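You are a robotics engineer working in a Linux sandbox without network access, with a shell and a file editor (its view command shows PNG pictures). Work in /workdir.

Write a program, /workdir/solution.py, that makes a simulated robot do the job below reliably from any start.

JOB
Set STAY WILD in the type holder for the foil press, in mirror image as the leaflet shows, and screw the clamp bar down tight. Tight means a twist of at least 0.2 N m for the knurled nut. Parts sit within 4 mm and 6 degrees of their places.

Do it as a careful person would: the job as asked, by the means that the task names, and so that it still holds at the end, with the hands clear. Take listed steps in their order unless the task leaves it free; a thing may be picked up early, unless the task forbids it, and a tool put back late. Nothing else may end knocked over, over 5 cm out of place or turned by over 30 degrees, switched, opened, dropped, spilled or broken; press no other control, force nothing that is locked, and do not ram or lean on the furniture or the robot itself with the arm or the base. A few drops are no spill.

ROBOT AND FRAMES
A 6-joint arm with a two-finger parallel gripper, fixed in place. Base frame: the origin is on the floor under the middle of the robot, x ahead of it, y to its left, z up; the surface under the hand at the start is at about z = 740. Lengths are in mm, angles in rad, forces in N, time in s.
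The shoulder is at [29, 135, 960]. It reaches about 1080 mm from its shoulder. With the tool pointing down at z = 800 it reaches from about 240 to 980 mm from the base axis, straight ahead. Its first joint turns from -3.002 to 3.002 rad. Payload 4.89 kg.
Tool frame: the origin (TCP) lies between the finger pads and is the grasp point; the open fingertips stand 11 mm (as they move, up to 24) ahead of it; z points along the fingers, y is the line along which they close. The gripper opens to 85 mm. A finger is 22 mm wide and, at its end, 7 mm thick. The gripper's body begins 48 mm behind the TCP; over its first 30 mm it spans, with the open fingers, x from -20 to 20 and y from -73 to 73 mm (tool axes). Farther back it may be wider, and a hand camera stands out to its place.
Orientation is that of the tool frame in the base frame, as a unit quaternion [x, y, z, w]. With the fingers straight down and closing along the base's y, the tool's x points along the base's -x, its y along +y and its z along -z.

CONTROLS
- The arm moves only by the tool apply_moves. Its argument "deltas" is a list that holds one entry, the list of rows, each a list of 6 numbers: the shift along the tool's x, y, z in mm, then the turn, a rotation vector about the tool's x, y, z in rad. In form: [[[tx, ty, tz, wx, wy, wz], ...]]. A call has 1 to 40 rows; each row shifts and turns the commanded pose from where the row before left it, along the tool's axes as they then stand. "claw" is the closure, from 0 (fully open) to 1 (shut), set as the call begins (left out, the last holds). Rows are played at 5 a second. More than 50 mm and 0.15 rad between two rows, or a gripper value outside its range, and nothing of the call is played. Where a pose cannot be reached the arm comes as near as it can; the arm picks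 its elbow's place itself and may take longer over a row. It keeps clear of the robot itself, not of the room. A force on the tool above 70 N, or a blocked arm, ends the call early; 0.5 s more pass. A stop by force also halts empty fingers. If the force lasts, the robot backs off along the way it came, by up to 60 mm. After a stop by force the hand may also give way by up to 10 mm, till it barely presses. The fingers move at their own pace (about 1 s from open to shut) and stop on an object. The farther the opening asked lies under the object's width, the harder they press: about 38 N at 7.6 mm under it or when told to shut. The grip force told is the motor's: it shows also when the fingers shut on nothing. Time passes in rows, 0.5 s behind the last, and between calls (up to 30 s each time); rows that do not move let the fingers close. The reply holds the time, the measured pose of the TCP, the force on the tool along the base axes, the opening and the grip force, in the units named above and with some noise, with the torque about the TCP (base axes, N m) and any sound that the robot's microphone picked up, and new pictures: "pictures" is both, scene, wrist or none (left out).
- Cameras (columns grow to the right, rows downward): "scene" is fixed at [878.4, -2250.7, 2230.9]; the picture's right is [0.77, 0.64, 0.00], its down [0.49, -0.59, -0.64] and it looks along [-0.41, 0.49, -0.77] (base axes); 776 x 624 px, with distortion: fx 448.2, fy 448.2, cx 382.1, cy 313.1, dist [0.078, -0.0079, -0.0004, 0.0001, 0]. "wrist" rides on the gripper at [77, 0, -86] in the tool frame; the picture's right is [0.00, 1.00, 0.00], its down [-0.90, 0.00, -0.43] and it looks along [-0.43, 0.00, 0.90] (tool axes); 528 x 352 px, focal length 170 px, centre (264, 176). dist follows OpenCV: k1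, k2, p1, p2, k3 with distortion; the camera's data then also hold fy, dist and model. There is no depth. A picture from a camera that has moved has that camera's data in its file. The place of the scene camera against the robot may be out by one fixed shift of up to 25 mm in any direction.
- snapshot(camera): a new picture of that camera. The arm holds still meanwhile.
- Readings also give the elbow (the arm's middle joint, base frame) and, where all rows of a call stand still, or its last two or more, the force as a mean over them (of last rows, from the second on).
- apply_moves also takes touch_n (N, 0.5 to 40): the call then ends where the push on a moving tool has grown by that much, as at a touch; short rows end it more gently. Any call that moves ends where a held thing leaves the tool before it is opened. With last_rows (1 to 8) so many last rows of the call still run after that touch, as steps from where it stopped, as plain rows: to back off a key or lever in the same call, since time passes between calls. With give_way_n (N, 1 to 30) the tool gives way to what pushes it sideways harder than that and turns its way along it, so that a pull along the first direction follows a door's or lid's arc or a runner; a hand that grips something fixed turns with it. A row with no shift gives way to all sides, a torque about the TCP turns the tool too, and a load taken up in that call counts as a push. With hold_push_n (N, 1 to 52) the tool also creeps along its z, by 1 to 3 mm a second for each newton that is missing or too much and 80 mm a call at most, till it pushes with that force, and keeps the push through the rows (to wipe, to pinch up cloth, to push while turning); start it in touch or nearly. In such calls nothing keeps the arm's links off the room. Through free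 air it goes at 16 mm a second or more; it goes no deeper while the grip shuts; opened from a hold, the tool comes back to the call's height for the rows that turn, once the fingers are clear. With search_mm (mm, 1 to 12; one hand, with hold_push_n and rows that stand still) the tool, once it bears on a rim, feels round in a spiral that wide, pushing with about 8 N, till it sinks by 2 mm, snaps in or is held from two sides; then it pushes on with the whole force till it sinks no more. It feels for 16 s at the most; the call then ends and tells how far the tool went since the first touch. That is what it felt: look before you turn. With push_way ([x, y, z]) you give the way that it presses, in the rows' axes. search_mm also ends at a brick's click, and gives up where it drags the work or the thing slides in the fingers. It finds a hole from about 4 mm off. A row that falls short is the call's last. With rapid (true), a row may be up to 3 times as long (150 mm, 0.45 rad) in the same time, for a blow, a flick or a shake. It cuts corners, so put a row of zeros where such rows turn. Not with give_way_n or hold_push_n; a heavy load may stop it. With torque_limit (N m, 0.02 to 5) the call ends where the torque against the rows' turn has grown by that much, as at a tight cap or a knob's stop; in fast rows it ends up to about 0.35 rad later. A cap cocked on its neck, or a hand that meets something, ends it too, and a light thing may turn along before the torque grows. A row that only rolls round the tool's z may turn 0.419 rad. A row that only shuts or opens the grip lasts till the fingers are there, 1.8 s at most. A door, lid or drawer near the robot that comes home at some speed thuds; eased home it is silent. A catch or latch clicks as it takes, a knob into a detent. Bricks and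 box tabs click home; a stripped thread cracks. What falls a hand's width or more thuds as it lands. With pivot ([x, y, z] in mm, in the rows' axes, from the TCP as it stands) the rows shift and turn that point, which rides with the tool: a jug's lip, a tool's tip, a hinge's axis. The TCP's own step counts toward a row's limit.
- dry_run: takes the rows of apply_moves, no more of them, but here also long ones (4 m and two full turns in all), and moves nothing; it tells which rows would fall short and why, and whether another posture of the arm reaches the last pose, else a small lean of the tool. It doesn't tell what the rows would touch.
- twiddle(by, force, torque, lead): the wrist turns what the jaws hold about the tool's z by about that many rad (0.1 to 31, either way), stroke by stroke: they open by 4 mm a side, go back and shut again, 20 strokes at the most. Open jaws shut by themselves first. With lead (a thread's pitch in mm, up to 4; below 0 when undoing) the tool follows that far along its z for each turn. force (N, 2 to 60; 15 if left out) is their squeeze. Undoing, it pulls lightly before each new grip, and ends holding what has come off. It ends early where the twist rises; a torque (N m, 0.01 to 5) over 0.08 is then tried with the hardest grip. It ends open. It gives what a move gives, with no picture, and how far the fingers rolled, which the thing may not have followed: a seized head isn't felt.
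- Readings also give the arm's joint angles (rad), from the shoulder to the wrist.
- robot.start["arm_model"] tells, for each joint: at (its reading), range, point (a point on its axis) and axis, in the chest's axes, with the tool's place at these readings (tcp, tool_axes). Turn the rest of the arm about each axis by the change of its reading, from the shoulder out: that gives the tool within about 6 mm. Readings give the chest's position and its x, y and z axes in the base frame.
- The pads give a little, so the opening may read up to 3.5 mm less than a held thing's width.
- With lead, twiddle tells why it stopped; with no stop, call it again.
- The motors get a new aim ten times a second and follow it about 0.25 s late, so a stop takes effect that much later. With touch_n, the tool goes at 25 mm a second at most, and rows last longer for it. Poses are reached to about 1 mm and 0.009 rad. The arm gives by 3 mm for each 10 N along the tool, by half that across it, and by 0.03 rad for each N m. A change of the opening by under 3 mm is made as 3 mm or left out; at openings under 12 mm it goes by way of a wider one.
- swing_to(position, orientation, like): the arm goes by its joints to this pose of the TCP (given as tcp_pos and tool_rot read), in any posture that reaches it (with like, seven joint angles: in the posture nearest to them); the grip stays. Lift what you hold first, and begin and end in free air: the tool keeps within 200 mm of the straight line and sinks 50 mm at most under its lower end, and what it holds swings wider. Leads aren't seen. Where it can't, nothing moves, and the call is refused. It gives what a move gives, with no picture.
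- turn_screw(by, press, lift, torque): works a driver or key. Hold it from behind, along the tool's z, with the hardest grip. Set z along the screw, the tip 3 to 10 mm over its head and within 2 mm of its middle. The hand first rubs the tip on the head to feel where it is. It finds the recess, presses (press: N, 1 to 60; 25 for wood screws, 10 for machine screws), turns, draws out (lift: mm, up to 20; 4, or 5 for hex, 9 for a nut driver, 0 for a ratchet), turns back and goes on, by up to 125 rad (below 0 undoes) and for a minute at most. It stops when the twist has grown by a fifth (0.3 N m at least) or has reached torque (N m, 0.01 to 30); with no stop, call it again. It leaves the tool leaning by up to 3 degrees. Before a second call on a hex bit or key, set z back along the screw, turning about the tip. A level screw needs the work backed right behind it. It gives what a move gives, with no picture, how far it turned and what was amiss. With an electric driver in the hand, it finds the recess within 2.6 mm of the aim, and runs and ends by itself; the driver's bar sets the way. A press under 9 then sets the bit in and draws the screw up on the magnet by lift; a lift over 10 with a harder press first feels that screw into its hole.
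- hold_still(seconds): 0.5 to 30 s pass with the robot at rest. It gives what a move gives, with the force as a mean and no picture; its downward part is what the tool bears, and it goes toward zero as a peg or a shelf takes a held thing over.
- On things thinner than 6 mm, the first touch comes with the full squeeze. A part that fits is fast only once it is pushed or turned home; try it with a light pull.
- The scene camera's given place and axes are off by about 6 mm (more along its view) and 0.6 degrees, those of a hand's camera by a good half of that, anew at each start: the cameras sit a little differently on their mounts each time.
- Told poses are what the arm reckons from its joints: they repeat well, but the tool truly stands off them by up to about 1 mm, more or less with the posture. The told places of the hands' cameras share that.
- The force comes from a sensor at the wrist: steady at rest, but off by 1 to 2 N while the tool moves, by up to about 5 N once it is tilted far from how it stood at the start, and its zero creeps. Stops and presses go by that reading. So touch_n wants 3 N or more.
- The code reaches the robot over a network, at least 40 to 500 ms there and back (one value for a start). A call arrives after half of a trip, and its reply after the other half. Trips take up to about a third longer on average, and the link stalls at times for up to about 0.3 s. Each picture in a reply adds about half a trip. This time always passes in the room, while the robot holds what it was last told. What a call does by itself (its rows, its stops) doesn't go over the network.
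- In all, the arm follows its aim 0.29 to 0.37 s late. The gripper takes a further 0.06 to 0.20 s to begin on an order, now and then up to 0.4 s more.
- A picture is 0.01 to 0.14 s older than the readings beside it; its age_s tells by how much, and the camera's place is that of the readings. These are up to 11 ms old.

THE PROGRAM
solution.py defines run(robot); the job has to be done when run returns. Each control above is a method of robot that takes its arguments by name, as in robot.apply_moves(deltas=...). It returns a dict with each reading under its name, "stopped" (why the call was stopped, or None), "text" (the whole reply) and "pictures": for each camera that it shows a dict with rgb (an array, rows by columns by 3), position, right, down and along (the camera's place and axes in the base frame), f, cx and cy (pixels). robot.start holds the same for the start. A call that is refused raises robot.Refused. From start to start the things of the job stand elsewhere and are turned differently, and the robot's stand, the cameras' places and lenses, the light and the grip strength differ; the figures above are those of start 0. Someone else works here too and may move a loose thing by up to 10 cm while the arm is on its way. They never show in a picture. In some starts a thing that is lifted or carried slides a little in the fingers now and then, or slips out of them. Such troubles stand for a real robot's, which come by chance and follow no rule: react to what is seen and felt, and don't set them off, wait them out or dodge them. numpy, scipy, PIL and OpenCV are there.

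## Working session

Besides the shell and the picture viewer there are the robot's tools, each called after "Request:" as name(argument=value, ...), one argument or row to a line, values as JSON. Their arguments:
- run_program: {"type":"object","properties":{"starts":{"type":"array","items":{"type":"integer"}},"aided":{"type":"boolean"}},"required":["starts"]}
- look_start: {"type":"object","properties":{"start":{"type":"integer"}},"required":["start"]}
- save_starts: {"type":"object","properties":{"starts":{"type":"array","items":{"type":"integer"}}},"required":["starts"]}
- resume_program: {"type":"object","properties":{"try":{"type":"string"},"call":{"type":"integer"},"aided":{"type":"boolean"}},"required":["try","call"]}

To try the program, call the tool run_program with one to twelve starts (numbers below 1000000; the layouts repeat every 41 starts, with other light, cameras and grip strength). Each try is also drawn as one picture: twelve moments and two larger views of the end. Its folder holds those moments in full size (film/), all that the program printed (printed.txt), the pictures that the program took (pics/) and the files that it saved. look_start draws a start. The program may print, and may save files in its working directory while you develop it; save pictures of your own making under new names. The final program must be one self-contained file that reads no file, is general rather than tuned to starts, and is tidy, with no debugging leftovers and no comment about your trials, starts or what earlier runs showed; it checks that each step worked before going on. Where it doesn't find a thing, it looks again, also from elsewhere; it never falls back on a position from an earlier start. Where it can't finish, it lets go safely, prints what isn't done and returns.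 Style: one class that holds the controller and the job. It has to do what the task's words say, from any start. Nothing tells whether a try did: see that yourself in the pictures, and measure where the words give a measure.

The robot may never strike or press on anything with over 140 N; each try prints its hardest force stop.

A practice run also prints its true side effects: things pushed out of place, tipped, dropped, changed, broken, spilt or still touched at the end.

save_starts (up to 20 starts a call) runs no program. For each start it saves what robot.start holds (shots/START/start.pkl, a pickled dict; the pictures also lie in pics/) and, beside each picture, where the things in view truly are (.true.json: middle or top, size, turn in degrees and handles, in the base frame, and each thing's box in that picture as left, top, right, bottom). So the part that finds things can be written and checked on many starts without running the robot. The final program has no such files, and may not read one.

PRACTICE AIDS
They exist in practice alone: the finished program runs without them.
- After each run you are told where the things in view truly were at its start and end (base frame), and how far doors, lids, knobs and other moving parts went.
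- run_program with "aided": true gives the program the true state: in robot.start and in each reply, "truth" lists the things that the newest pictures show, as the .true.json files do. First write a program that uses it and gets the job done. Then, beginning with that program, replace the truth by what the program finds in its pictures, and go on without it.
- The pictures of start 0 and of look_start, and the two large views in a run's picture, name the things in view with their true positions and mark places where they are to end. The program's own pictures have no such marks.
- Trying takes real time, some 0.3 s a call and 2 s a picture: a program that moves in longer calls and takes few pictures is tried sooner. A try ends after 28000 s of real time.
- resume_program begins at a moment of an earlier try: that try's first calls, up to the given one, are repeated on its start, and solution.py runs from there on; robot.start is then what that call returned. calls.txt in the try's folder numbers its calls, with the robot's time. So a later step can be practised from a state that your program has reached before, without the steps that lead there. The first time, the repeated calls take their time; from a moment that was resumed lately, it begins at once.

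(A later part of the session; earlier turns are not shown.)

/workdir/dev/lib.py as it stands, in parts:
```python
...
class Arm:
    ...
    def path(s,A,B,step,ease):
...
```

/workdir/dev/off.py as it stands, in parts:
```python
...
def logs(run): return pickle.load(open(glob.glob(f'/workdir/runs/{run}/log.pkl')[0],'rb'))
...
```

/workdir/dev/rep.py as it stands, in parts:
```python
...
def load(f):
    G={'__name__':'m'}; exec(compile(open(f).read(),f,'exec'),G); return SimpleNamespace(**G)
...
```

```bash
cd /workdir/runs; sed -n '/INJECT first nut/,$p' 016_start1/out.txt | cut -c1-200 | head -90; cd ../dev; python - <<'E'
from off import *
for run in ('016_start1','016_start7'):
    L=logs(run); last=None; print(run)
    seen=set()
    for k,l in enumerate(L):
        for t in l.get('truth') or []:
            if 'nut' in t['name']:
                key=(tuple(np.round(np.array(t['centre'])/3)),t['tilt'])
                if key not in seen: seen.add(key); print(k,l['t'],t['centre'],t['tilt'])
        s=[x for x in l['text'].split('\n') if 'sound' in x or 'hear' in x]
        if s: print(k,l['t'],s)
E
```

```text
 280  930.7 INJECT first nut 0.92 [ 80.96  40.13 101.38]
 281  932.4 MISHAP first nut dropped for the test [499.1 438.3 858.8]
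 284  940.4 confirm nut 0.58 0.58 48 [ 0.15 -0.4   0.    0.   -0.    0.  ]
 285  943.9 confirm nut 0.57 0.57 48 [0.48 0.29 0.   0.   0.   0.  ]
 286  945.8 closed 25.4 39.2 [ 0.01 -0.03  0.05  0.01  0.    0.01]
 288  951.8 hold nut [0.65 0.64 0.19] 33 slid [-0.03 -0.02 -0.23  0.   -0.   -0.  ]
 288  951.8 holder 0.88 39 [-0.67 -0.56 -0.    0.    0.    0.  ]
 290  957.1 stud [ 0.06  0.5  -8.4 ] True
 305 1002.4 leaflet 0.67
 305 1002.4 tote 0.69
 308 1016.3 nut 3 [538.74 301.99 740.  ] [537.27 299.04 760.86] 180.0 0.59 204 loose 177.45 0.59
 308 1016.3 stock nut[537 299 749]/180
 308 1016.3 detour nut skew 0 -2.28 45 25 45.0 0.0
 309 1031.6 confirm nut 0.55 0.55 68 [ 0.05 -0.04 -0.   -0.    0.    0.  ]
 310 1035.1 confirm nut 0.61 0.61 68 [ 0.78 -0.45 -0.01 -0.    0.    0.  ]
 311 1037.0 closed 25.0 38.8 [-0.57  0.89 -0.19  0.    0.01 -0.01]
 312 1039.3 put down True [642.93 374.35 760.3 ] 44.64
 313 1045.1 hold nut [0.51 0.33 0.34] 52 slid [ 0.84 -0.09 -0.03 -0.    0.    0.  ]
 315 1050.2 touched down [-0.01 -0.45  0.12]
 322 1073.6 nut 5 [636.9  384.28 760.46] [643.78 374.11 760.68] 90.0 0.4 326 loose 91.06 0.4
 322 1073.6 detour nut skew 0 -0.01 45 25 30.0 1.0
 323 1088.1 confirm nut 0.55 0.55 48 [ 0.03  0.31 -0.54 -0.03  0.    0.  ]
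 324 1091.6 confirm nut 0.47 0.47 48 [-0.02 -1.48  1.36 -0.08 -0.    0.  ]
 325 1093.1 confirm nut 0.49 0.49 48 [ 0.   -0.21 -0.06 -0.08 -0.    0.  ]
 326 1094.5 confirm nut 0.56 0.56 48 [ 0.01 -0.47 -0.38 -0.09 -0.    0.  ]
 327 1096.5 closed 24.6 39.7 [ 0.76 -0.13 -0.73 -0.    0.   -0.  ]
 328 1098.8 put down True [642.93 374.35 748.  ] 60.01
 329 1103.6 hold nut [0.47 0.47 0.42] 32 slid [ 0.03  0.01  1.12 -0.    0.    0.  ]
 331 1108.6 touched down [-0.06  0.28  1.32]
 336 1122.8 nut 3 [642.91 374.66 761.32] [642.51 375.06 747.25] 0.0 0.54 135 loose 3.29 0.55
 337 1131.0 confirm nut 0.61 0.61 48 [ 0.   -0.13  0.01 -0.    0.   -0.  ]
 338 1134.3 confirm nut 0.67 0.67 48 [0.07 0.03 0.01 0.   0.   0.  ]
 339 1136.2 closed 24.6 38.7 [0.11 0.32 0.72 0.   0.01 0.  ]
 342 1145.3 INJECT second nut 0.72 [-71.84  70.67  92.92]
 343 1147.1 MISHAP second nut dropped for the test [627.6 568.7 854.8]
 358 1191.3 leaflet 0.67
 358 1191.3 tote 0.69
 361 1206.1 nut 3 [480.49 455.93 760.83] [483.69 455.45 763.88] 61.0 0.25 201 loose 63.52 0.23
 364 1219.9 nut 3 [604.51 642.81 760.83] [597.14 631.18 779.44] 180.0 0.22 203 loose 176.04 0.23
 367 1233.8 nut 3 [104.22 497.04 740.  ] [122.29 481.8  745.51] 61.0 0.25 205 loose 62.92 0.26
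 369 1244.0 nut 3 [183.91 616.26 740.  ] [185.92 618.4  747.96] 61.0 0.2 187 loose 61.51 0.19
 370 1251.7 nut 3 [145.73 489.46 740.  ] [156.79 496.4  743.87] 61.0 0.2 184 loose 65.74 0.2
 371 1261.4 nut 3 [530.09 430.4  740.  ] [516.91 431.09 754.01] 90.0 0.23 209 loose 85.15 0.24
 374 1276.4 nut 3 [557.29  73.57 740.  ] [557.68  64.08 752.66] 90.0 0.23 198 loose 90.43 0.22
 375 1286.7 nut 3 [194.37 480.87 740.  ] [215.68 482.68 747.01] 61.0 0.18 219 loose 62.43 0.16
 376 1294.9 nut 3 [ 74.17 502.43 740.  ] [ 89.93 502.44 741.85] 61.0 0.23 228 loose 51.3 0.21
 379 1309.2 nut 3 [270.76 884.62 748.  ] [262.25 885.   757.76] 90.0 0.16 204 loose 96.92 0.2
 381 1321.5 nut 3 [-35.48 487.74 740.  ] [-34.01 503.23 746.79] 61.0 0.23 212 loose 62.81 0.26
 384 1338.2 nut 3 [521.03 189.09 740.  ] [530.98 203.03 755.45] 90.0 0.23 205 loose 99.39 0.28
 387 1352.8 nut 3 [861.42 558.15 740.  ] [869.13 566.23 742.77] 61.0 0.11 180 loose 61.65 0.15
 388 1364.4 nut 3 [228.74 474.31 740.  ] [210.46 455.   754.22] 90.0 0.21 201 loose 98.41 0.22
 390 1377.7 nut 3 [342.45 994.9  740.  ] [ 333.91 1007.69  739.45] 0.0 0.11 134 loose 13.45 0.12
 393 1391.4 nut 3 [ 59.31 740.97 740.  ] [ 62.89 744.18 748.97] 90.0 0.22 192 loose 88.55 0.2
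 393 1391.4 stock
 406 1438.9 leaflet 0.66
 406 1438.9 tote 0.68
 411 1465.0 nut 5 [481.82 457.42 760.83] [484.49 470.56 777.89] 180.0 0.27 339 loose 179.62 0.29
 414 1483.5 nut 3 [603.18 641.32 760.83] [613.26 656.86 768.94] 90.0 0.25 207 loose 85.52 0.22
 419 1510.0 nut 5 [521.03 189.09 740.  ] [519.91 191.69 748.06] 61.0 0.2 333 loose 66.91 0.23
 422 1530.8 nut 3 [ 59.31 740.97 740.  ] [ 68.98 738.68 747.11] 61.0 0.27 197 loose 67.4 0.31
 425 1551.3 nut 3 [555.8  74.9 740. ] [546.26  89.11 751.93] 90.0 0.21 188 loose 87.21 0.22
 425 1551.3 nut 3 [507.51 227.99 740.  ] [503.39 208.12 748.84] 61.0 0.23 192 loose 60.1 0.24
 425 1551.3 nut 0 [789.97 820.41 740.  ] [789.97 820.41 740.  ] 0.0 0.0 0 loose 0.0 0.0
 429 1578.6 nut 3 [-35.48 487.74 740.  ] [-43.2  491.52 749.94] 90.0 0.25 150 loose 94.91 0.24
 432 1592.7 nut 3 [102.73 498.37 740.  ] [ 90.96 483.68 751.94] 90.0 0.22 189 loose 85.74 0.22
 432 1592.7 nut 4 [533.38 145.88 740.  ] [537.79 162.92 752.4 ] 90.0 0.23 220 loose 99.98 0.17
 434 1611.4 nut 3 [227.09 478.47 740.  ] [234.68 457.07 752.83] 90.0 0.23 203 loose 88.48 0.21
 434 1611.4 nut 3 [189.9  484.87 740.  ] [189.96 497.33 749.28] 90.0 0.25 207 loose 90.89 0.25
 437 1632.8 nut 3 [342.45 994.9  740.  ] [342.72 993.31 746.25] 61.0 0.13 165 loose 72.03 0.2
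 438 1641.4 nut 3 [286.91 899.7  748.  ] [280.15 905.64 757.77] 61.0 0.11 165 loose 60.8 0.1
 438 1641.4 stock
 451 1689.7 leaflet 0.67
 451 1689.7 tote 0.7
 456 1715.8 nut 5 [481.66 460.25 760.83] [484.15 459.66 773.85] 90.0 0.3 312 loose 89.81 0.29
 459 1734.0 nut 3 [603.18 641.32 760.83] [588.16 618.45 769.07] 90.0 0.25 230 loose 82.21 0.23
 462 1748.8 nut 3 [341.36 411.26 740.  ] [336.12 387.96 753.93] 90.0 0.26 177 loose 73.43 0.25
 465 1765.0 nut 3 [-34.15 489.24 740.  ] [-34.51 489.34 752.97] 90.0 0.22 202 loose 87.85 0.23
 469 1787.7 nut 3 [239.8  855.96 748.  ] [245.91 858.62 757.46] 90.0 0.14 189 loose 88.06 0.15
 469 1787.7 nut 3 [316.48 425.44 740.  ] [332.79 410.42 759.22] 90.0 0.23 204 loose 96.68 0.21
 472 1811.8 nut 3 [1087.22   45.37  740.  ] [1097.88   63.47  756.55] 90.0 0.23 227 loose 91.22 0.24
 475 1833.1 nut 3 [247.49 468.29 740.  ] [264.9  466.78 753.34] 90.0 0.24 195 loose 94.05 0.26
 476 1841.3 nut 3 [276.85 450.11 740.  ] [283.2  448.33 753.97] 90.0 0.24 200 loose 90.02 0.22
 476 1841.3 nut 3 [382.49 385.25 740.  ] [366.61 388.38 755.73] 90.0 0.22 229 loose 82.27 0.23
 478 1859.1 nut 3 [447.26 316.66 740.  ] [439.27 335.63 754.11] 90.0 0.23 194 loose 86.25 0.22
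 481 1877.3 nut 3 [-74.5 903.4 740. ] [-96.36 892.65 748.56] 61.0 0.16 171 loose 56.89 0.16
 483 1890.3 nut 3 [185.4  614.93 740.  ] [196.49 606.89 751.95] 90.0 0.25 205 loose 87.69 0.25
 487 1912.4 nut 3 [346.6  996.55 740.  ] [ 349.09 1017.91  751.61] 90.0 0.12 143 loose 86.5 0.14
 487 1912.4 stock
 500 1960.3 leaflet 0.66
 500 1960.3 tote 0.71
016_start1
2 8.5 [730.0, 381.0, 758.0] 0
2 8.5 [818.0, 247.0, 758.0] 0
278 924.9 [730.0, 381.0, 798.0] 0
279 927.3 [519.0, 434.0, 813.0] 0
280 930.7 [528.0, 447.0, 847.0] 53
281 932.4 [538.0, 299.0, 750.0] 180
287 948.1 [818.0, 247.0, 798.0] 0
288 951.8 [499.0, 436.0, 815.0] 0
289 953.5 [498.0, 438.0, 799.0] 0
290 957.1 [499.0, 438.0, 786.0] 0
311 1037.0 [537.0, 298.0, 751.0] 179
312 1039.3 [538.0, 298.0, 791.0] 179
313 1045.1 [638.0, 384.0, 800.0] 90
314 1048.0 [638.0, 384.0, 766.0] 90
315 1050.2 [638.0, 383.0, 760.0] 90
316 1051.8 [638.0, 383.0, 761.0] 90
327 1096.5 [636.0, 382.0, 760.0] 90
328 1098.8 [636.0, 382.0, 800.0] 90
329 1103.6 [643.0, 375.0, 799.0] 1
330 1106.5 [643.0, 375.0, 763.0] 0
331 1108.6 [643.0, 375.0, 759.0] 0
340 1138.5 [643.0, 375.0, 799.0] 0
341 1141.7 [631.0, 549.0, 810.0] 0
342 1145.3 [638.0, 559.0, 840.0] 42
343 1147.1 [504.0, 242.0, 536.0] 107
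344 1148.2 [242.0, 163.0, 14.0] 73
344 1148.2 ['heard: thud, thud']
372 1270.0 [172.0, -181.0, 13.0] 90
016_start7
0 0.0 [657.0, 386.0, 758.0] 0
0 0.0 [783.0, 289.0, 758.0] 0
135 437.6 [619.0, 340.0, 758.0] 0
346 1024.6 [784.0, 289.0, 798.0] 0
347 1026.7 [593.0, 378.0, 807.0] 0
348 1028.8 [584.0, 373.0, 835.0] 30
349 1030.3 [595.0, 372.0, 761.0] 90
353 1039.0 [595.0, 373.0, 760.0] 90
387 1174.2 [620.0, 340.0, 759.0] 0
388 1176.3 [619.0, 340.0, 798.0] 0
389 1179.5 [403.0, 467.0, 815.0] 1
390 1180.9 [404.0, 468.0, 798.0] 0
391 1184.3 [404.0, 468.0, 786.0] 0
396 1203.5 [594.0, 374.0, 760.0] 90
397 1205.6 [594.0, 374.0, 800.0] 90
398 1211.9 [607.0, 364.0, 799.0] 89
399 1214.4 [607.0, 364.0, 765.0] 89
400 1216.3 [608.0, 364.0, 760.0] 89
401 1217.4 [608.0, 364.0, 760.0] 90
412 1262.4 [607.0, 364.0, 800.0] 90
413 1266.8 [620.0, 364.0, 798.0] 1
414 1269.3 [619.0, 364.0, 764.0] 1
415 1271.3 [619.0, 364.0, 759.0] 1
416 1272.4 [619.0, 364.0, 758.0] 0
424 1300.6 [620.0, 364.0, 798.0] 0
425 1303.0 [567.0, 610.0, 816.0] 1
426 1305.7 [579.0, 620.0, 848.0] 49
427 1307.2 [461.0, 214.0, 610.0] 86
428 1308.1 [16.0, 231.0, 57.0] 64
428 1308.1 ['heard: thud']
429 1310.3 [-367.0, 570.0, 13.0] 90
430 1314.9 [-763.0, 833.0, 13.0] 90
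```

```bash
cd /workdir/runs; sed -n '/^ 500/,$p' 016_start1/out.txt | cut -c1-200 | awk '!/ nut [0-9] / || $(NF-4)>0.28'; echo; sed -n '/INJECT first nut/,$p' 016_start7/out.txt | cut -c1-200| awk '!/ nut [0-9] / || $(NF-4)>0.28'; grep -h "thread\|bar seat\| bar \[" 016_*/out.txt | cut -c1-200
```

```text
 500 1960.3 leaflet 0.66
 500 1960.3 tote 0.71
 505 1986.2 nut 5 [481.66 460.25 760.83] [483.42 460.36 772.87] 90.0 0.3 311 loose 89.39 0.31
 538 2184.6 stock
 551 2231.3 leaflet 0.67
 551 2231.3 tote 0.7
 589 2437.0 stock nut[487 472 767]/24
 589 2437.0 detour nut skew 0 -3.23 45 25 20.76 1.0
 590 2467.3 confirm nut 0.29 0.29 47 [ 2.23 -1.14 -0.98 -0.02  0.   -0.05]
 591 2470.8 confirm nut 0.38 0.38 46 [ 0.56  0.11 -0.24 -0.03 -0.   -0.08]
 592 2472.6 MISHAP second nut stopped in row 1: the force on the tool passed its limit at 70 N (the readings are from after the stop); the commanded pose is now the measured one [483.7 463.2 798.6]
 608 2518.5 leaflet 0.67
 608 2518.5 tote 0.67
 625 2602.7 CAPPED
 625 2602.7 cpu 650.44

 348 1028.8 INJECT first nut -0.53 [ 58.82 213.78  85.6 ]
 349 1030.3 MISHAP first nut dropped for the test [575.5 386.9 853.2]
 352 1036.2 confirm nut 0.54 0.54 48 [-0.02  0.45 -0.   -0.    0.   -0.  ]
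 353 1039.0 MISHAP first nut the fingers met something on their way to the part [619.1 339.  786.9]
 368 1077.5 leaflet 0.65
 368 1077.5 tote 0.76
 371 1090.7 nut 3 [620.62 339.07 748.  ] [618.68 339.06 747.95] 0.0 0.54 138 loose 7.18 0.61
 384 1157.5 nut 5 [593.71 373.47 748.  ] [583.97 370.96 760.02] 90.0 0.4 376 loose 91.38 0.41
 384 1157.5 stock nut[619 339 760]/0 nut[596 373 760]/90
 385 1169.5 confirm nut 0.59 0.59 48 [0.83 0.42 0.   0.   0.   0.  ]
 386 1172.7 confirm nut 0.57 0.57 48 [ 0.12 -0.1   0.01  0.    0.    0.  ]
 387 1174.2 closed 25.2 30.5 [-0.04  1.19  0.11  0.    0.01 -0.  ]
 389 1179.5 hold nut [0.65 0.66 0.61] 32 slid [-0.01  0.08 -0.27 -0.    0.   -0.  ]
 389 1179.5 holder 0.86 39 [-0.17  0.37 -0.01  0.    0.   -0.  ]
 391 1184.3 stud [-0.05 -0.16 -7.65] True
 393 1188.1 detour nut skew 0 -0.8 41 21 45.0 0.0
 394 1199.0 confirm nut 0.43 0.43 57 [-0.01  0.15  0.52 -0.   -0.   -0.  ]
 395 1202.0 confirm nut 0.46 0.46 56 [-0.01  0.31 -0.39  0.   -0.    0.  ]
 396 1203.5 closed 21.2 30.6 [0.93 0.02 0.2  0.   0.   0.01]
 397 1205.6 put down True [597.01 363.31 760.3 ] 14.78
 398 1211.9 hold nut [0.3  0.27 0.17] 27 slid [-0.36 -0.65  0.18 -0.   -0.    0.  ]
 400 1216.3 touched down [ 0.49 -0.66  0.91]
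 407 1237.1 nut 5 [609.5  362.65 761.21] [597.28 363.67 761.07] 90.0 0.45 333 loose 90.99 0.47
 407 1237.1 detour nut skew 0 -0.05 45 25 30.0 1.0
 408 1254.5 confirm nut 0.5 0.5 48 [ 0.02 -1.15  1.01 -0.09  0.    0.  ]
 409 1257.6 confirm nut 0.48 0.48 48 [ 0.04  1.77 -0.59  0.03  0.   -0.  ]
 410 1258.8 confirm nut 0.48 0.48 48 [ 0.04 -0.03  0.12  0.01  0.   -0.  ]
 411 1260.3 closed 24.4 31.2 [ 0.5  0.3  0.2  0.  -0.   0. ]
 412 1262.4 put down True [618.21 363.73 748.  ] 59.87
 413 1266.8 hold nut [0.65 0.63 0.63] 32 slid [ 0.09 -0.01  0.79  0.    0.   -0.  ]
 415 1271.3 touched down [ 0.43 -0.12  0.65]
 420 1282.1 nut 3 [618.64 363.69 760.65] [619.43 363.83 748.11] 0.0 0.62 144 loose 4.78 0.65
 421 1294.0 confirm nut 0.59 0.59 48 [ 0.12 -0.   -0.01 -0.    0.   -0.  ]
 422 1297.0 confirm nut 0.56 0.56 48 [ 0.26 -0.45  0.    0.    0.    0.  ]
 423 1298.5 closed 25.2 31.1 [ 0.92  0.07 -0.34  0.    0.   -0.  ]
 426 1305.7 INJECT second nut 0.86 [-126.26   37.9   101.46]
 427 1307.2 MISHAP second nut dropped for the test [562.6 628.4 861.7]
 442 1346.5 leaflet 0.65
 442 1346.5 tote 0.75
 470 1519.2 stock
 483 1562.3 leaflet 0.67
 483 1562.3 tote 0.77
 514 1746.2 stock
 527 1788.3 leaflet 0.66
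 527 1788.3 tote 0.78
 556 1961.1 stock
 569 2008.0 leaflet 0.65
 569 2008.0 tote 0.76
 597 2171.5 stock
 610 2213.6 leaflet 0.65
 610 2213.6 tote 0.75
 636 2366.7 stock nut[ 287 1039  740]/108
 636 2366.7 MISHAP second nut there is no room to take the part [-114.7  421.   790.8]
 651 2432.2 leaflet 0.65
 651 2432.2 tote 0.8
 675 2574.1 stock
 680 2600.7 CAPPED
 680 2600.7 cpu 763.82
  48  184.4 bar [815.55 370.81 754.19] [ 0. -0.] 0.73 0.36 loose [ 0.   -0.04] 0.77
 260  880.6 hold bar [0.78 0.77 0.77] 62 slid [-0.25 -0.    0.34 -0.    0.   -0.  ]
 263  886.3 thread 0 [ 0.37 -0.52 -6.49 -0.05 -0.07  7.34] True [ 0.37  0.51 -6.87]
 267  892.4 thread 1 [ 0.58  0.53 -6.8   0.58  0.18 -5.71] True [ 0.65  0.76 -5.89]
 274  911.9 bar [561.25 532.13 764.16] [ 0. -0.] 0.69 0.45 loose [0.   0.06] 0.74
 274  911.9 bar seat [-0.15 -0.52  3.33 -0.   -0.    0.  ]
  44  162.1 bar [744.81 325.01 755.63] [ 0. -0.] 0.81 0.41 loose [0.   0.06] 0.83
 382 1163.7 hold bar [0.85 0.85 0.85] 65 slid [-0.05 -0.14 -0.7   0.    0.   -0.  ]
 385 1168.7 thread 0 [ 0.48  0.37 -5.36  0.15  0.33  6.7 ] True [ 0.04  0.97 -6.15]
 389 1173.7 thread 1 [ 0.78  0.82 -6.08  0.78 -0.15 -5.74] True [ 0.77  0.21 -6.72]
 396 1189.2 bar [497.86 432.05 763.69] [ 0. -0.] 0.73 0.45 loose [ 0.   -0.12] 0.72
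 396 1189.2 bar seat [ 0.52  0.19  2.57  0.   -0.   -0.  ]
  45  193.2 bar [780.33 427.58 754.87] [-0.  0.] 0.74 0.32 loose [-0.    0.03] 0.75
 288  956.0 hold bar [0.86 0.85 0.84] 64 slid [-0.18 -0.03  0.36  0.    0.   -0.  ]
 291  962.3 thread 0 [ 0.32 -0.17 -5.45 -0.03  0.34  7.05] True [ 0.43  0.54 -5.76]
 295  968.5 thread 1 [ 0.03  0.54 -5.91 -0.    0.18 -2.25] True [ 0.21  0.22 -2.87]
 302  986.2 bar [516.49 573.14 762.74] [ 0. -0.] 0.66 0.58 loose [ 0.   -0.31] 0.78
 302  986.2 bar seat [-0.7  -2.23  2.63 -0.31 -0.   -0.  ]
 321 1052.1 bar [515.81 573.33 762.23] [0.01 0.  ] 0.76 0.44 loose [0.01 0.02] 0.77
  43  158.4 bar [856.04 351.25 754.54] [-0. -0.] 0.7 0.36 loose [-0.    0.02] 0.7
 277  819.9 bar [809.04 389.54 749.41] [ 0.01 -0.  ] 0.64 0.27 loose [0.01 0.01] 0.63
 282  833.5 hold bar [0.88 0.88 0.87] 50 slid [ 0.   -0.46  0.72  0.   -0.    0.  ]
 285  839.6 thread 0 [-0.83  0.75 -4.21 -1.17 -1.99  7.96] False [ 1.14  4.81 -8.23]
 289  845.5 thread 0 [ 0.27  0.94 -4.53 -0.04  2.15  7.15] True [ 0.05  1.63 -4.33]
 293  850.8 thread 1 [ 0.35  1.23 -5.84  0.33 -0.94 -3.41] True [ 0.38  3.15 -3.89]
 300  865.6 bar [615.15 455.75 764.29] [0.02 0.  ] 0.77 0.48 loose [ 0.03 -0.  ] 0.78
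 300  865.6 bar seat [ 0.44 -0.81  3.49 -0.   -0.02 -0.  ]
  46  200.7 bar [807.02 329.08 756.6 ] [0. 0.] 0.82 0.48 loose [ 0.   -0.07] 0.84
 374 1429.3 bar [602.76 477.26 777.24] [-0.11 -0.  ] 0.78 0.49 loose [-0.11  0.03] 0.79
 381 1448.2 hold bar [0.82 0.82 0.81] 50 slid [-0.14  0.05 -0.94 -0.    0.   -0.  ]
 384 1455.1 thread 0 [ 0.35 -0.19 -5.81  0.03 -0.05  6.25] True [ 0.79  1.79 -6.88]
 388 1462.5 thread 1 [ 0.07  1.43 -6.63  0.07  1.12 -5.95] True [ 0.01  1.84 -6.09]
 395 1482.5 bar [558.77 502.36 763.75] [ 0.01 -0.  ] 0.78 0.48 loose [ 0.01 -0.  ] 0.78
 395 1482.5 bar seat [-0.78  1.31  1.46  0.   -0.01  0.  ]
  49  168.6 bar [742.83 395.96 756.27] [-0.  0.] 0.68 0.27 loose [-0.    0.04] 0.7
 327  988.5 hold bar [0.82 0.82 0.81] 54 slid [-0.13 -0.    0.26  0.    0.    0.  ]
 330  993.4 thread 0 [ 0.72 -0.43 -6.46  0.32 -0.04  7.06] True [ 0.84  0.31 -6.97]
 334  998.4 thread 1 [ 0.3   0.13 -6.94  0.3  -0.48 -6.63] True [ 0.26  0.79 -6.51]
 341 1012.6 bar [483.48 548.4  765.03] [ 0.01 -0.  ] 0.7 0.55 loose [ 0.   -0.14] 0.74
 341 1012.6 bar seat [ 0.06  0.01  2.98  0.   -0.01  0.  ]
```

```bash
cd /workdir/dev; cat > t51.py <<'E'
# which things were moved by the other person (jumps while the hand is not holding them)
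from off import *
import os
for d in sorted(glob.glob('/workdir/runs/01[3-6]_start*')):
    if not os.path.exists(d+'/log.pkl'): continue
    L=pickle.load(open(d+'/log.pkl','rb')); last={}; out=[]; touched=set()
    for k,l in enumerate(L):
        for t in l.get('truth') or []:
            n=t['name']; c=np.array(t['centre'])
            if 'nut' in n or 'shirt' in n: continue
            if l['finger_force']>5 and np.linalg.norm(c-l['tcp_pos'])<40: touched.add(n)
            if n in last and n not in touched and np.linalg.norm(c-last[n][0])>4: out.append((k,n[:12],int(np.linalg.norm(c-last[n][0])),t['yaw']-last[n][1]))
            last[n]=(c,t['yaw'])
    print(os.path.basename(d),out)
E
python t51.py
```

```text
013_start13 []
013_start19 []
013_start8 []
014_start0 []
014_start10 []
014_start15 []
014_start16 []
014_start18 []
014_start20 []
014_start23 []
014_start27 [(55, 'letter y typ', 99, -7.0)]
014_start3 []
014_start4 []
014_start6 [(29, 'letter y typ', 57, -66.0)]
014_start9 [(33, 'letter l typ', 93, 46.0)]
015_start1 []
015_start11 []
015_start2 []
015_start23 []
015_start5 []
015_start7 []
016_start1 []
016_start12 []
016_start14 []
016_start17 []
016_start19 []
016_start7 []
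```

```bash
cd /workdir/dev; wc -l src/*; cat build.sh; cat src/a_head.py src/b_models.py
```

```text
  155 src/a_head.py
  296 src/b_models.py
  271 src/c_core.py
  117 src/d_survey.py
  118 src/e_spots.py
  210 src/f_ident.py
  138 src/g_plan.py
  338 src/h_job.py
 1643 total
#!/bin/bash
cd /workdir/dev; cat src/[a-y]_*.py > main.py; cat main.py tail.py $1 > ../solution.py; python -m py_compile ../solution.py
"""Sets STAY WILD in the foil type holder and screws the clamp bar down.

The hand camera maps the table and is calibrated on the holder's red rail. Each part is found by
fitting a model of its edges to pictures, and a small planner picks a grasp that is free both where
the part lies and where it is to go; a part that lies badly is first stood up on a free spot.
Lengths are in mm, angles in rad, and poses are 4 x 4 matrices in the base frame.
"""
import itertools
from contextlib import contextmanager, suppress
from functools import lru_cache
from types import SimpleNamespace

import cv2
import numpy as np
from scipy.linalg import block_diag
from scipy.optimize import linear_sum_assignment, minimize
from scipy.spatial.transform import Rotation

TABLE = 740.0
LINE = 'STAY*WILD'
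WIDTH = dict(zip(LINE, (19, 20, 23, 22, 25, 30, 13, 17, 21)))
NUTS = ('first nut', 'second nut')
STEPS = (*LINE, 'bar', *NUTS)
TIGHT = 0.2

# The holder's frame: origin under its middle, red rail towards -y. The line reads from +x to -x.
FLOOR, RAIL_TOP, LEDGE_TOP, STUD_TOP = 13.2, 19.8, 22.0, 43.0
POCKET_END, POCKET_FRONT, POCKET_BACK = 96.6, -22.65, 15.0
STUD_X, STUD_Y = 112.5, 20.2
BLOCK_HEIGHT, BAR_HEIGHT, NUT_HEIGHT, BOARD_HEIGHT = 23.0, 8.0, 21.0, 8.0
BLOCK_TIPPED, NUT_TIPPED = np.radians(124), np.radians(61)
LEAFLET_LEAN, TOTE_HEIGHT = np.radians(30), 60.0

FULL_OPENING = 85.0
HOVER = 40.0
MOST_TILT = np.radians(61)
MAP_PIXEL, MAP_SIZE = 2.0, (760, 480)
UP = np.array([0.0, 0.0, 1.0])
HOLES = np.array([(-STUD_X, 0, 0), (STUD_X, 0, 0)])

# A give is a matrix that says how far a fit may move a thing: along its x, y, z and about them.
LOOSE = np.diag([20, 20, 20, 0.5, 0.5, 0.5])
UNROLLED = np.diag([20, 20, 20, 1e-4, 0.5, 0.5])
LEVEL = np.diag([20, 20, 0.01, 1e-4, 1e-4, 0.5])
FIXED = 1e-6 * np.eye(6)
MOUNT_GIVE = np.diag([5, 5, 5, 0.01, 0.01, 0.01])

# Colour channels, as weights on the logarithms of red, green and blue.
ANY, BRIGHT, RED, BRASS, BLUE = range(5)
CHANNELS = np.array([[0, 0, 0], [0.4, 0.4, 0.2], [1, -1, 0], [0.3, 0.7, -1], [-1, 0, 1]], np.float32)


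class Mishap(Exception):
    """A step went wrong and is to be tried again."""


# ---------------------------------------------------------------- geometry

def shift(x=0.0, y=0.0, z=0.0):
    matrix = np.eye(4)
    matrix[:3, 3] = x, y, z
    return matrix


def turn(x=0.0, y=0.0, z=0.0):
    matrix = np.eye(4)
    matrix[:3, :3] = Rotation.from_rotvec([x, y, z]).as_matrix()
    return matrix


def placed(pose, position):
    """The pose's orientation at another position."""
    return shift(*(position - pose[:3, 3])) @ pose


def swung(pose, pivot, rotation):
    """The pose turned about a point by a rotation vector."""
    return shift(*pivot) @ turn(*rotation) @ shift(*-pivot) @ pose


def inverse(pose):
    return np.linalg.inv(pose)


def carry(pose, points):
    """Points given in the frame of a pose, or of a stack of poses, in the outer frame."""
    return points @ np.swapaxes(pose[..., :3, :3], -1, -2) + pose[..., None, :3, 3]


def twist(pose):
    """A pose as its shift and its rotation vector."""
    return np.r_[pose[:3, 3], Rotation.from_matrix(pose[:3, :3]).as_rotvec()]


def untwist(values):
    return shift(*values[:3]) @ turn(*values[3:])


def apart(one, other):
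    """The distance and the angle between two poses."""
    step = twist(inverse(one) @ other)
    return length(step[:3]), length(step[3:])


def length(vectors):
    return np.linalg.norm(vectors, axis=-1)


def unit(vectors):
    return vectors / (length(vectors)[..., None] + 1e-9)


def turn_onto(start, end):
    """The shortest rotation vector that takes one direction to another."""
    axis = np.cross(start, end)
    return unit(axis) * np.arctan2(length(axis), start @ end)


def heading(angle):
    return np.stack([np.cos(angle), np.sin(angle), np.zeros_like(angle)], -1)


def pointing_down(yaw):
    """A tool that points down, with its camera towards the heading yaw."""
    return turn(z=yaw) @ turn(x=np.pi)


def spread(low, high, spacing):
    """The middles of equal steps that cover a span."""
    count = max(1, round(abs(high - low) / spacing))
    return low + (np.arange(count) + 0.5) / count * (high - low)


def patch(x0, x1, y0, y1, spacing=2.0):
    return np.array(list(itertools.product(spread(x0, x1, spacing), spread(y0, y1, spacing))))


def ring(radius, count, centre=(0, 0), start=0.0, end=2 * np.pi):
    """Points on a circle, or on an ellipse if radius is a pair."""
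    return centre + np.multiply(radius, heading(np.linspace(start, end, count, endpoint=False))[:, :2])


def box_distance(points, boxes):
    """How far points are outside the nearest of some boxes; negative inside."""
    excess = np.maximum(boxes[:, 0] - points[..., None, :], points[..., None, :] - boxes[:, 1])
    return (length(np.maximum(excess, 0)) + np.minimum(excess.max(-1), 0)).min(-1)


def ray_entry(origin, rays, boxes):
    """Where rays enter each box, in lengths of the ray; infinite where they miss it."""
    planes = (boxes - origin) / (rays[:, None, None] + 1e-9)
    entry, leave = planes.min(2).max(-1), planes.max(2).min(-1)
    return np.where((entry < leave) & (leave > 0), entry, np.inf)


# ---------------------------------------------------------------- model of the hand

def tip_ahead(opening):
    """How far the fingertips stand ahead of the TCP."""
    return -33.15 + np.sqrt(57.15 ** 2 - (opening / 2 - 6.2) ** 2)


def pads_at(opening):
    """The point in the tool's frame about which the pads press a thing."""
    return (tip_ahead(opening) - 5) * UP


def hand_prisms(opening):
    """The fingers and the palm in the tool's frame, each as its half width in x and its outline in y, z."""
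    y, z, share = opening / 2, tip_ahead(opening), opening / FULL_OPENING
    finger = [(11, [(y, z), (y + 7, z), (y + 7, z - 38), (y, z - 38)]),
              (8, [(y + 7, z - 3), (y + 12, z - 5), (y + 14, z - 38), (y + 7, z - 38)]),
              (14, [(y + 1, z - 38), (y + 22, z - 35), (y + 29, z - 42), (y + 29, z - 50), (y + 1, z - 50)]),
              (20, [(y + 1, z - 44), (y + 28, z - 46), (63 + 8 * share, -62 - 20 * share), (55, -88), (8, -88),
                    (4, -60)])]
    return ([(half, np.array(outline) * (side, 1)) for half, outline in finger for side in (1, -1)]
            + [(20, np.array([(-25, -47), (25, -47), (42, -85), (-42, -85)]))])


@lru_cache(None)
def hand_balls(opening):
    """The hand, its camera and the wrist as balls (x, y, z, radius)."""
    balls = [(88, 0, -97, 24), (58, 0, -105, 20), (-40, -10, -94, 24), (-40, 10, -94, 24),
             (0, 0, -110, 42), (0, 0, -150, 44), (0, 0, -195, 50), (0, 0, -245, 55)]
    for half, outline in hand_prisms(opening):
        spacing, radius = (5.5, 0) if half < 12 else (13, 3)
        for start, end in zip(outline, np.roll(outline, 1, 0)):
            steps = np.linspace(start, end, int(np.ceil(length(end - start) / spacing)), endpoint=False)
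            across = np.linspace(-half, half, round(2 * half / spacing) + 1)
            balls += [(x, y, z, radius) for x in across for y, z in steps]
    return np.array(balls)


def project(lens, points):
    """Pixels of points that are given in the camera's frame."""
    return points[..., :2] / np.maximum(points[..., 2:], 8) * lens.f + lens.centre


def free_pixels(lens, camera_in_tool, opening):
    """How far each pixel is from the hand and from the picture's border."""
    free = np.zeros(lens.size, np.uint8)
    free[1:-1, 1:-1] = 1
    for half, outline in hand_prisms(opening):
        corners = np.array([(x, y, z) for x in (-half, half) for y, z in outline])
        pixels = project(lens, carry(inverse(camera_in_tool), corners))
        cv2.fillConvexPoly(free, cv2.convexHull(np.round(pixels).astype(np.int32)), 0)
    return cv2.distanceTransform(free, cv2.DIST_L2, 3)


# ---------------------------------------------------------------- models of the things

def glyph_mask(letter, scale=8):
    """A block's raised letter as seen from above; rows run along y, and both axes start at -20 mm."""
    def mirrored(half):
        return half + [(-x, y) for x, y in reversed(half)]

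    def pixels(points):
        return np.round((np.asarray(points) + 20) * scale).astype(np.int32)

    def bowl(radii):
        return ring(radii, 25, (2.2, -4.1), np.pi / 2, 1.54 * np.pi).tolist()

    low, high = -15.6, 7.5
    star = [(0, -5.2) + radius * heading(np.pi * (0.5 + k / 5))[:2] for k, radius in enumerate((11.5, 5.1) * 5)]
    outlines = {
        'T': [mirrored([(2.35, low), (2.35, 2.8), (8.7, 2.8), (8.7, high)])],
        'A': [mirrored([(3.7, -11.5), (5.2, low), (10.3, low), (2.5, high)]), mirrored([(2.1, -6.7), (0, 0.2)])],
        'Y': [mirrored([(2.4, low), (2.4, -6.2), (9.8, high), (4.3, high), (0, -0.9)])],
        '*': [star],
        'W': [mirrored([(0, -1.7), (3.2, low), (8, low), (13.3, high), (8.8, high), (5.6, -6), (2.6, high)])],
        'I': [mirrored([(5.2, low), (5.2, -11), (2.4, -11), (2.4, 2.6), (5.2, 2.6), (5.2, high)])],
        'L': [[(-7.2, low), (7.2, low), (7.2, high), (2.5, high), (2.5, -10.8), (-7.2, -10.8)]],
        'D': [bowl((11.2, 11.6)) + [(9.2, low), (9.2, high)], bowl((6.3, 6.8)) + [(4.7, -10.9), (4.7, 2.7)]],
    }
    mask = np.zeros((40 * scale, 40 * scale), np.uint8)
    if letter in outlines:
        return cv2.fillPoly(mask, [pixels(outline) for outline in outlines[letter]], 1)
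    spine = np.vstack([ring((5.7, 4.6), 24, (0, 0.6), 2.6, -np.pi / 2),
                       ring((5.7, 4.6), 24, (0, -8.6), np.pi / 2, 5.85)])
    return cv2.polylines(mask, [pixels(spine)], False, 1, round(4.7 * scale))


def glyph_edges(letter, scale=8):
    """Points on a letter's outline, and the directions that lead into the letter."""
    mask = glyph_mask(letter, scale)
    contours, _ = cv2.findContours(mask, cv2.RETR_LIST, cv2.CHAIN_APPROX_NONE)
    column, row = np.vstack([contour[::2 * scale, 0] for contour in contours]).T
    rise_y, rise_x = np.gradient(cv2.GaussianBlur(mask.astype(np.float32), (0, 0), scale / 2))
    return np.c_[column, row] / scale - 20, unit(np.c_[rise_x[row, column], rise_y[row, column]])


def circle_edges(radius, count, centre=(0, 0)):
    return ring(radius, count, centre), ring(1, count)


def make_shape(boxes, margin, colour=ANY, coloured=1, spacing=None, marks=(), flanks=(), **more):
    """A rigid thing made of boxes (x0, x1, y0, y1, z0, z1), with sample points on its edges.

    The first `coloured` boxes stand out in the channel `colour`. A mark is an outline on a level face:
    (points, directions in which its channel rises, height, 1 on top or -1 underneath, channel).
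    A flank is a ring (radius, height) on a round side, which shows where it is seen edge-on.
    """
    boxes = np.array(boxes, float).reshape(-1, 3, 2).transpose(0, 2, 1)
    rows = []
    for box, axis, i, j in itertools.product(boxes if spacing else (), range(3), range(2), range(2)):
        for value in spread(box[0, axis], box[1, axis], spacing):
            point = np.roll([value, box[i, (axis + 1) % 3], box[j, (axis + 2) % 3]], axis)
            rows.append([*point, *np.eye(3)[axis], 0, 0, 0, 0, colour])
    for points, rises, height, face, channel in marks:
        rows += [[*p, height, -r[1], r[0], 0, *r, 0, face, channel] for p, r in zip(points, rises)]
    for radius, height in flanks:
        rows += [[*radius * r, height, *UP, *r, 0, 0, ANY] for r in ring(1, 24)]
    rows = np.array(rows).reshape(-1, 11)
    return SimpleNamespace(boxes=boxes, margin=margin, coloured=coloured, points=rows[:, :3], tangents=rows[:, 3:6],
                           rises=rows[:, 6:9], faces=rows[:, 9], channels=rows[:, 10].astype(int), **more)


def facing(shape, eye):
    """Which of a shape's edge points are turned so that they can show to an eye in the shape's frame."""
    sight = unit(eye - shape.points)
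    outward = (sight * shape.rises).sum(1)
    from_side = (np.abs(sight[:, 2]) < 0.75) & (shape.channels == ANY)
    marks = (shape.faces * sight[:, 2] > 0.25) | (from_side & (outward > 0))
    return ~shape.rises.any(1) | np.where(shape.faces, marks, from_side & (np.abs(outward) < 0.13))


def grasps_from_above(x, y, tips, width, turns=2, merit=0.0):
    """Grasps of an upright thing, with the fingertips at some height above its base."""
    return [make_grasp(shift(x, y, tips + tip_ahead(width)) @ pointing_down(yaw), width, merit)
            for yaw in np.arange(turns) * 2 * np.pi / turns]


def make_grasp(tool, width, merit=0.0):
    """A way to hold a thing: the tool's pose in the thing's frame, and the width between the fingers."""
    return SimpleNamespace(tool=tool, width=width, merit=merit)


# A loose thing's shape also has:
#   fitting  the grasps with which it can be put in its place,
#   grips    its pairs of faces: a frame whose y runs from one to the other, their distance, and points (x, z) on them,
#   rests    the ways in which it may be put down, the best first,
#   lies     the ways in which it may be found lying, as rotations,
#   play     how far the fingers may be out of line with the faces that they close on,
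#   plain    the share of its edges that a picture must bear out for it to count as seen.

@lru_cache(None)
def block_shape(letter):
    """A type block: its head carries the letter, and its toe points along +y."""
    half = WIDTH[letter] / 2
    grips = [(shift(0, -4, 10), 28, patch(-half, half, -2, 10, 1)),
             (shift(0, 0, 4), 36, patch(-half, half, -4, 4, 1)),
             (shift(0, -4, 10) @ turn(z=np.pi / 2), 2 * half, patch(-14, 14, -10, 10, 1)),
             (shift(0, -4, 11.5) @ turn(x=np.pi / 2), 23, patch(3 - half, half - 3, -11, 11, 1))]
    on_toe = shift(y=18) @ turn(x=-0.5) @ shift(y=-18)  # from here it sinks upright when it is let go
    rests = [shift(), on_toe, shift(z=half) @ turn(y=np.pi / 2), shift(z=half) @ turn(y=-np.pi / 2)]
    lies = [turn(), turn(y=np.pi / 2), turn(y=-np.pi / 2), turn(x=np.pi / 2), turn(x=np.pi), turn(x=-BLOCK_TIPPED)]
    return make_shape([(-half, half, -18, 10, 0, 20), (-half, half, 10, 18, 0, 8)], 2.0, BRASS, 2, 3.0,
                      [(*glyph_edges(letter), BLOCK_HEIGHT, 1, BRIGHT)], middle=np.array([0, -2, 10.0]),
                      fitting=grasps_from_above(min(0, half - 12.5), -4, 11, 28), grips=grips, rests=rests,
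                      lies=lies, play=0.04, plain=0.3)


BAR = make_shape([(-126, 126, -12.5, 12.5, 0, BAR_HEIGHT)], 2.0, BLUE, 1, 5.0,
                 [(*circle_edges(3.5, 12, (x, 0)), BAR_HEIGHT, 1, BLUE) for x in (-STUD_X, STUD_X)],
                 middle=np.array([0, 0, 4.0]), grips=[], rests=[], play=0.24, plain=0.35,
                 fitting=[grasp for x in (0, -15, 15, -30, 30) for tips in (1.5, 3, 4)
                          for grasp in grasps_from_above(x, 0, tips, 25, merit=-abs(x) / 15 - tips)])
NUT = make_shape([(-x, x, -y, y, 8, 20.8) for x, y in ring(12.3, 5, start=0.22, end=1.64)] + [(-6, 6, -6, 6, 0.2, 8)], 2.5,
                 marks=[(*circle_edges(12.3, 32), NUT_HEIGHT, 1, ANY), (*circle_edges(3.0, 16), NUT_HEIGHT, 1, BRIGHT),
                        (*circle_edges(12.3, 32), 7.8, -1, ANY), (*circle_edges(7.7, 20), 0, -1, ANY),
                        (*circle_edges(3.0, 16), 0, -1, BRIGHT)],
                 flanks=[(12.3, z) for z in spread(8, 21, 2.5)] + [(8, z) for z in spread(0, 8, 2.5)],
                 middle=np.array([0, 0, 12.0]), fitting=grasps_from_above(0, 0, 7.5, 25, 12), play=0.04, plain=0.24,
                 grips=[(shift(z=14.5) @ turn(z=yaw), 25, patch(-4, 4, -6.5, 6.5, 1))
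                        for yaw in np.arange(6) * np.pi / 6] + [(shift(z=10.5) @ turn(x=np.pi / 2), 21, patch(-5, 5, -5, 5, 1))],
                 lies=[turn(y=tilt) for tilt in (0, NUT_TIPPED, np.pi / 2, np.pi)],
                 rests=[shift()] + [shift(z=12.3) @ turn(y=np.pi / 2) @ turn(z=yaw) for yaw in np.arange(12) * np.pi / 6])
HOLDER = make_shape([(-130, 130, -33.2, POCKET_FRONT, FLOOR, RAIL_TOP), (-130, 130, -35, 35, 0, FLOOR),
                     (-130, -POCKET_END, POCKET_FRONT, POCKET_BACK, FLOOR, LEDGE_TOP),
                     (POCKET_END, 130, POCKET_FRONT, POCKET_BACK, FLOOR, LEDGE_TOP),
                     (-130, 130, POCKET_BACK, 35, FLOOR, LEDGE_TOP)], 0.5, RED, 1, 4.0)
STUDS = make_shape([(x - 3, x + 3, STUD_Y - 3, STUD_Y + 3, 0, STUD_TOP) for x in (-STUD_X, STUD_X)], 1.5)
BOARD = make_shape([(-131, 131, -101, 101, 0, BOARD_HEIGHT)], 1.5)
TOTE = make_shape([(-125, 125, -230, 230, 0, TOTE_HEIGHT), (-100, 100, -205, 205, 0, 115)], 3.0)
LEAFLET = make_shape([(-210, 210, 0, 306, -170, 0)], 6.0)
TABLE_TOP = make_shape([(-3000, 3000, -3000, 3000, -50, 0)], 1.5)
LUMP = make_shape([(-22, 22, -22, 22, 0, 38)], 2.0)


def shape_of(name):
    return NUT if name in ('nut', *NUTS) else BAR if name == 'bar' else block_shape(name)


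def make_part(shape, pose, name=None):
    return SimpleNamespace(shape=shape, pose=pose, name=name)


def middle_of(part):
    return carry(part.pose, part.shape.middle[None])[0]


def lowest_of(part):
    corners = [corner for box in part.shape.boxes for corner in itertools.product(*box.T)]
    return carry(part.pose, np.vstack([corners, part.shape.points]))[:, 2].min()


def upright(part):
    return part.pose[2, 2] > 0.8


def settling(part):
    """The least rotation that makes a part lie at rest."""
    return min((turn_onto(part.pose[:3, :3] @ lie[2, :3], UP) for lie in part.shape.lies), key=length)


def sliding_give(normal, off_plane=0.2):
    """The give of a thing that slides on a plane, whose normal is given in the thing's frame."""
    along = np.outer(normal, normal)
    return block_diag(off_plane * along + 5 * (np.eye(3) - along), 1e-4 * np.eye(3) + 0.3 * along)


# ---------------------------------------------------------------- pictures and maps

def sample(image, pixels):
    pixels = np.atleast_2d(pixels).astype(np.float32)
    if pixels.ndim == 2:
        return sample(image, pixels[:, None])[:, 0]
    return cv2.remap(image, pixels, None, cv2.INTER_LINEAR)


def channels_of(rgb):
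    return np.log(rgb + 6) @ CHANNELS.T


def ramp(values, low, high):
    return np.clip((values - low) / (high - low), 0, 1)


def edge_strength(rgb):
    logs = np.log(rgb + 10)
    return np.sqrt((cv2.Sobel(logs, -1, 1, 0) ** 2 + cv2.Sobel(logs, -1, 0, 1) ** 2).mean(-1, keepdims=True)) / 8


def peaks(image, floor, distance):
    """The local maxima above a floor as (column, row), strongest first, that keep a distance from each other."""
    rows, columns = np.nonzero((image == cv2.dilate(image, np.ones((5, 5)))) & (image > floor))
    found = []
    for k in np.argsort(-image[rows, columns]):
        peak = np.array([columns[k], rows[k]], float)
        if all(length(peak - other) > distance for other in found):
            found.append(peak)
    return found


def paint_out(layer, pose, half_x, half_y):
    """Clears a rectangle on a map; its pose is given in the map's frame."""
    corners = carry(pose, np.array([(-1, -1, 0), (1, -1, 0), (1, 1, 0), (-1, 1, 0)]) * (half_x, half_y, 0))
    cv2.fillConvexPoly(layer, np.round(corners[:, :2] / MAP_PIXEL).astype(np.int32), 0)


def match_pattern(frame, pattern, half_turn=False):
    """The best level pose of a pattern on a map, and its score.

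    frame is the pose of the map's first pixel. The pattern lists (layer, points, weight): the
    mean of the layer over the points counts with that weight.
    """
    radius = int(max(length(points).max() for _, points, _ in pattern) / MAP_PIXEL / 2) + 2
    layers = {id(layer): cv2.pyrDown(layer) for layer, _, _ in pattern}

    def turned(points, angle):
        return points @ turn(z=angle)[:2, :2].T / MAP_PIXEL

    def loss(values):
        return -sum(weight * sample(layer, values[:2] + turned(points, values[2] / 50)).mean()
                    for layer, points, weight in pattern)

    starts = []
    for angle in np.arange(0, np.pi if half_turn else 2 * np.pi, np.radians(3)):
        kernels = {key: np.zeros((2 * radius + 1,) * 2, np.float32) for key in layers}
        for layer, points, weight in pattern:
            column, row = np.round(turned(points, angle) / 2 + radius).astype(int).T
            np.add.at(kernels[id(layer)], (row, column), weight / len(points))
        scores = sum(cv2.filter2D(layers[key], -1, kernels[key], borderType=cv2.BORDER_CONSTANT) for key in layers)
        _, score, _, (column, row) = cv2.minMaxLoc(scores)
        starts.append((score, 2.0 * column, 2.0 * row, 50 * angle))
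    start = np.array(max(starts)[1:])
    best = minimize(loss, start, method='Nelder-Mead',
                    options=dict(initial_simplex=start + 2 * np.eye(4, 3), xatol=0.1, fatol=1e-3))
    return frame @ shift(*best.x[:2] * MAP_PIXEL) @ turn(z=best.x[2] / 50), -best.fun
```

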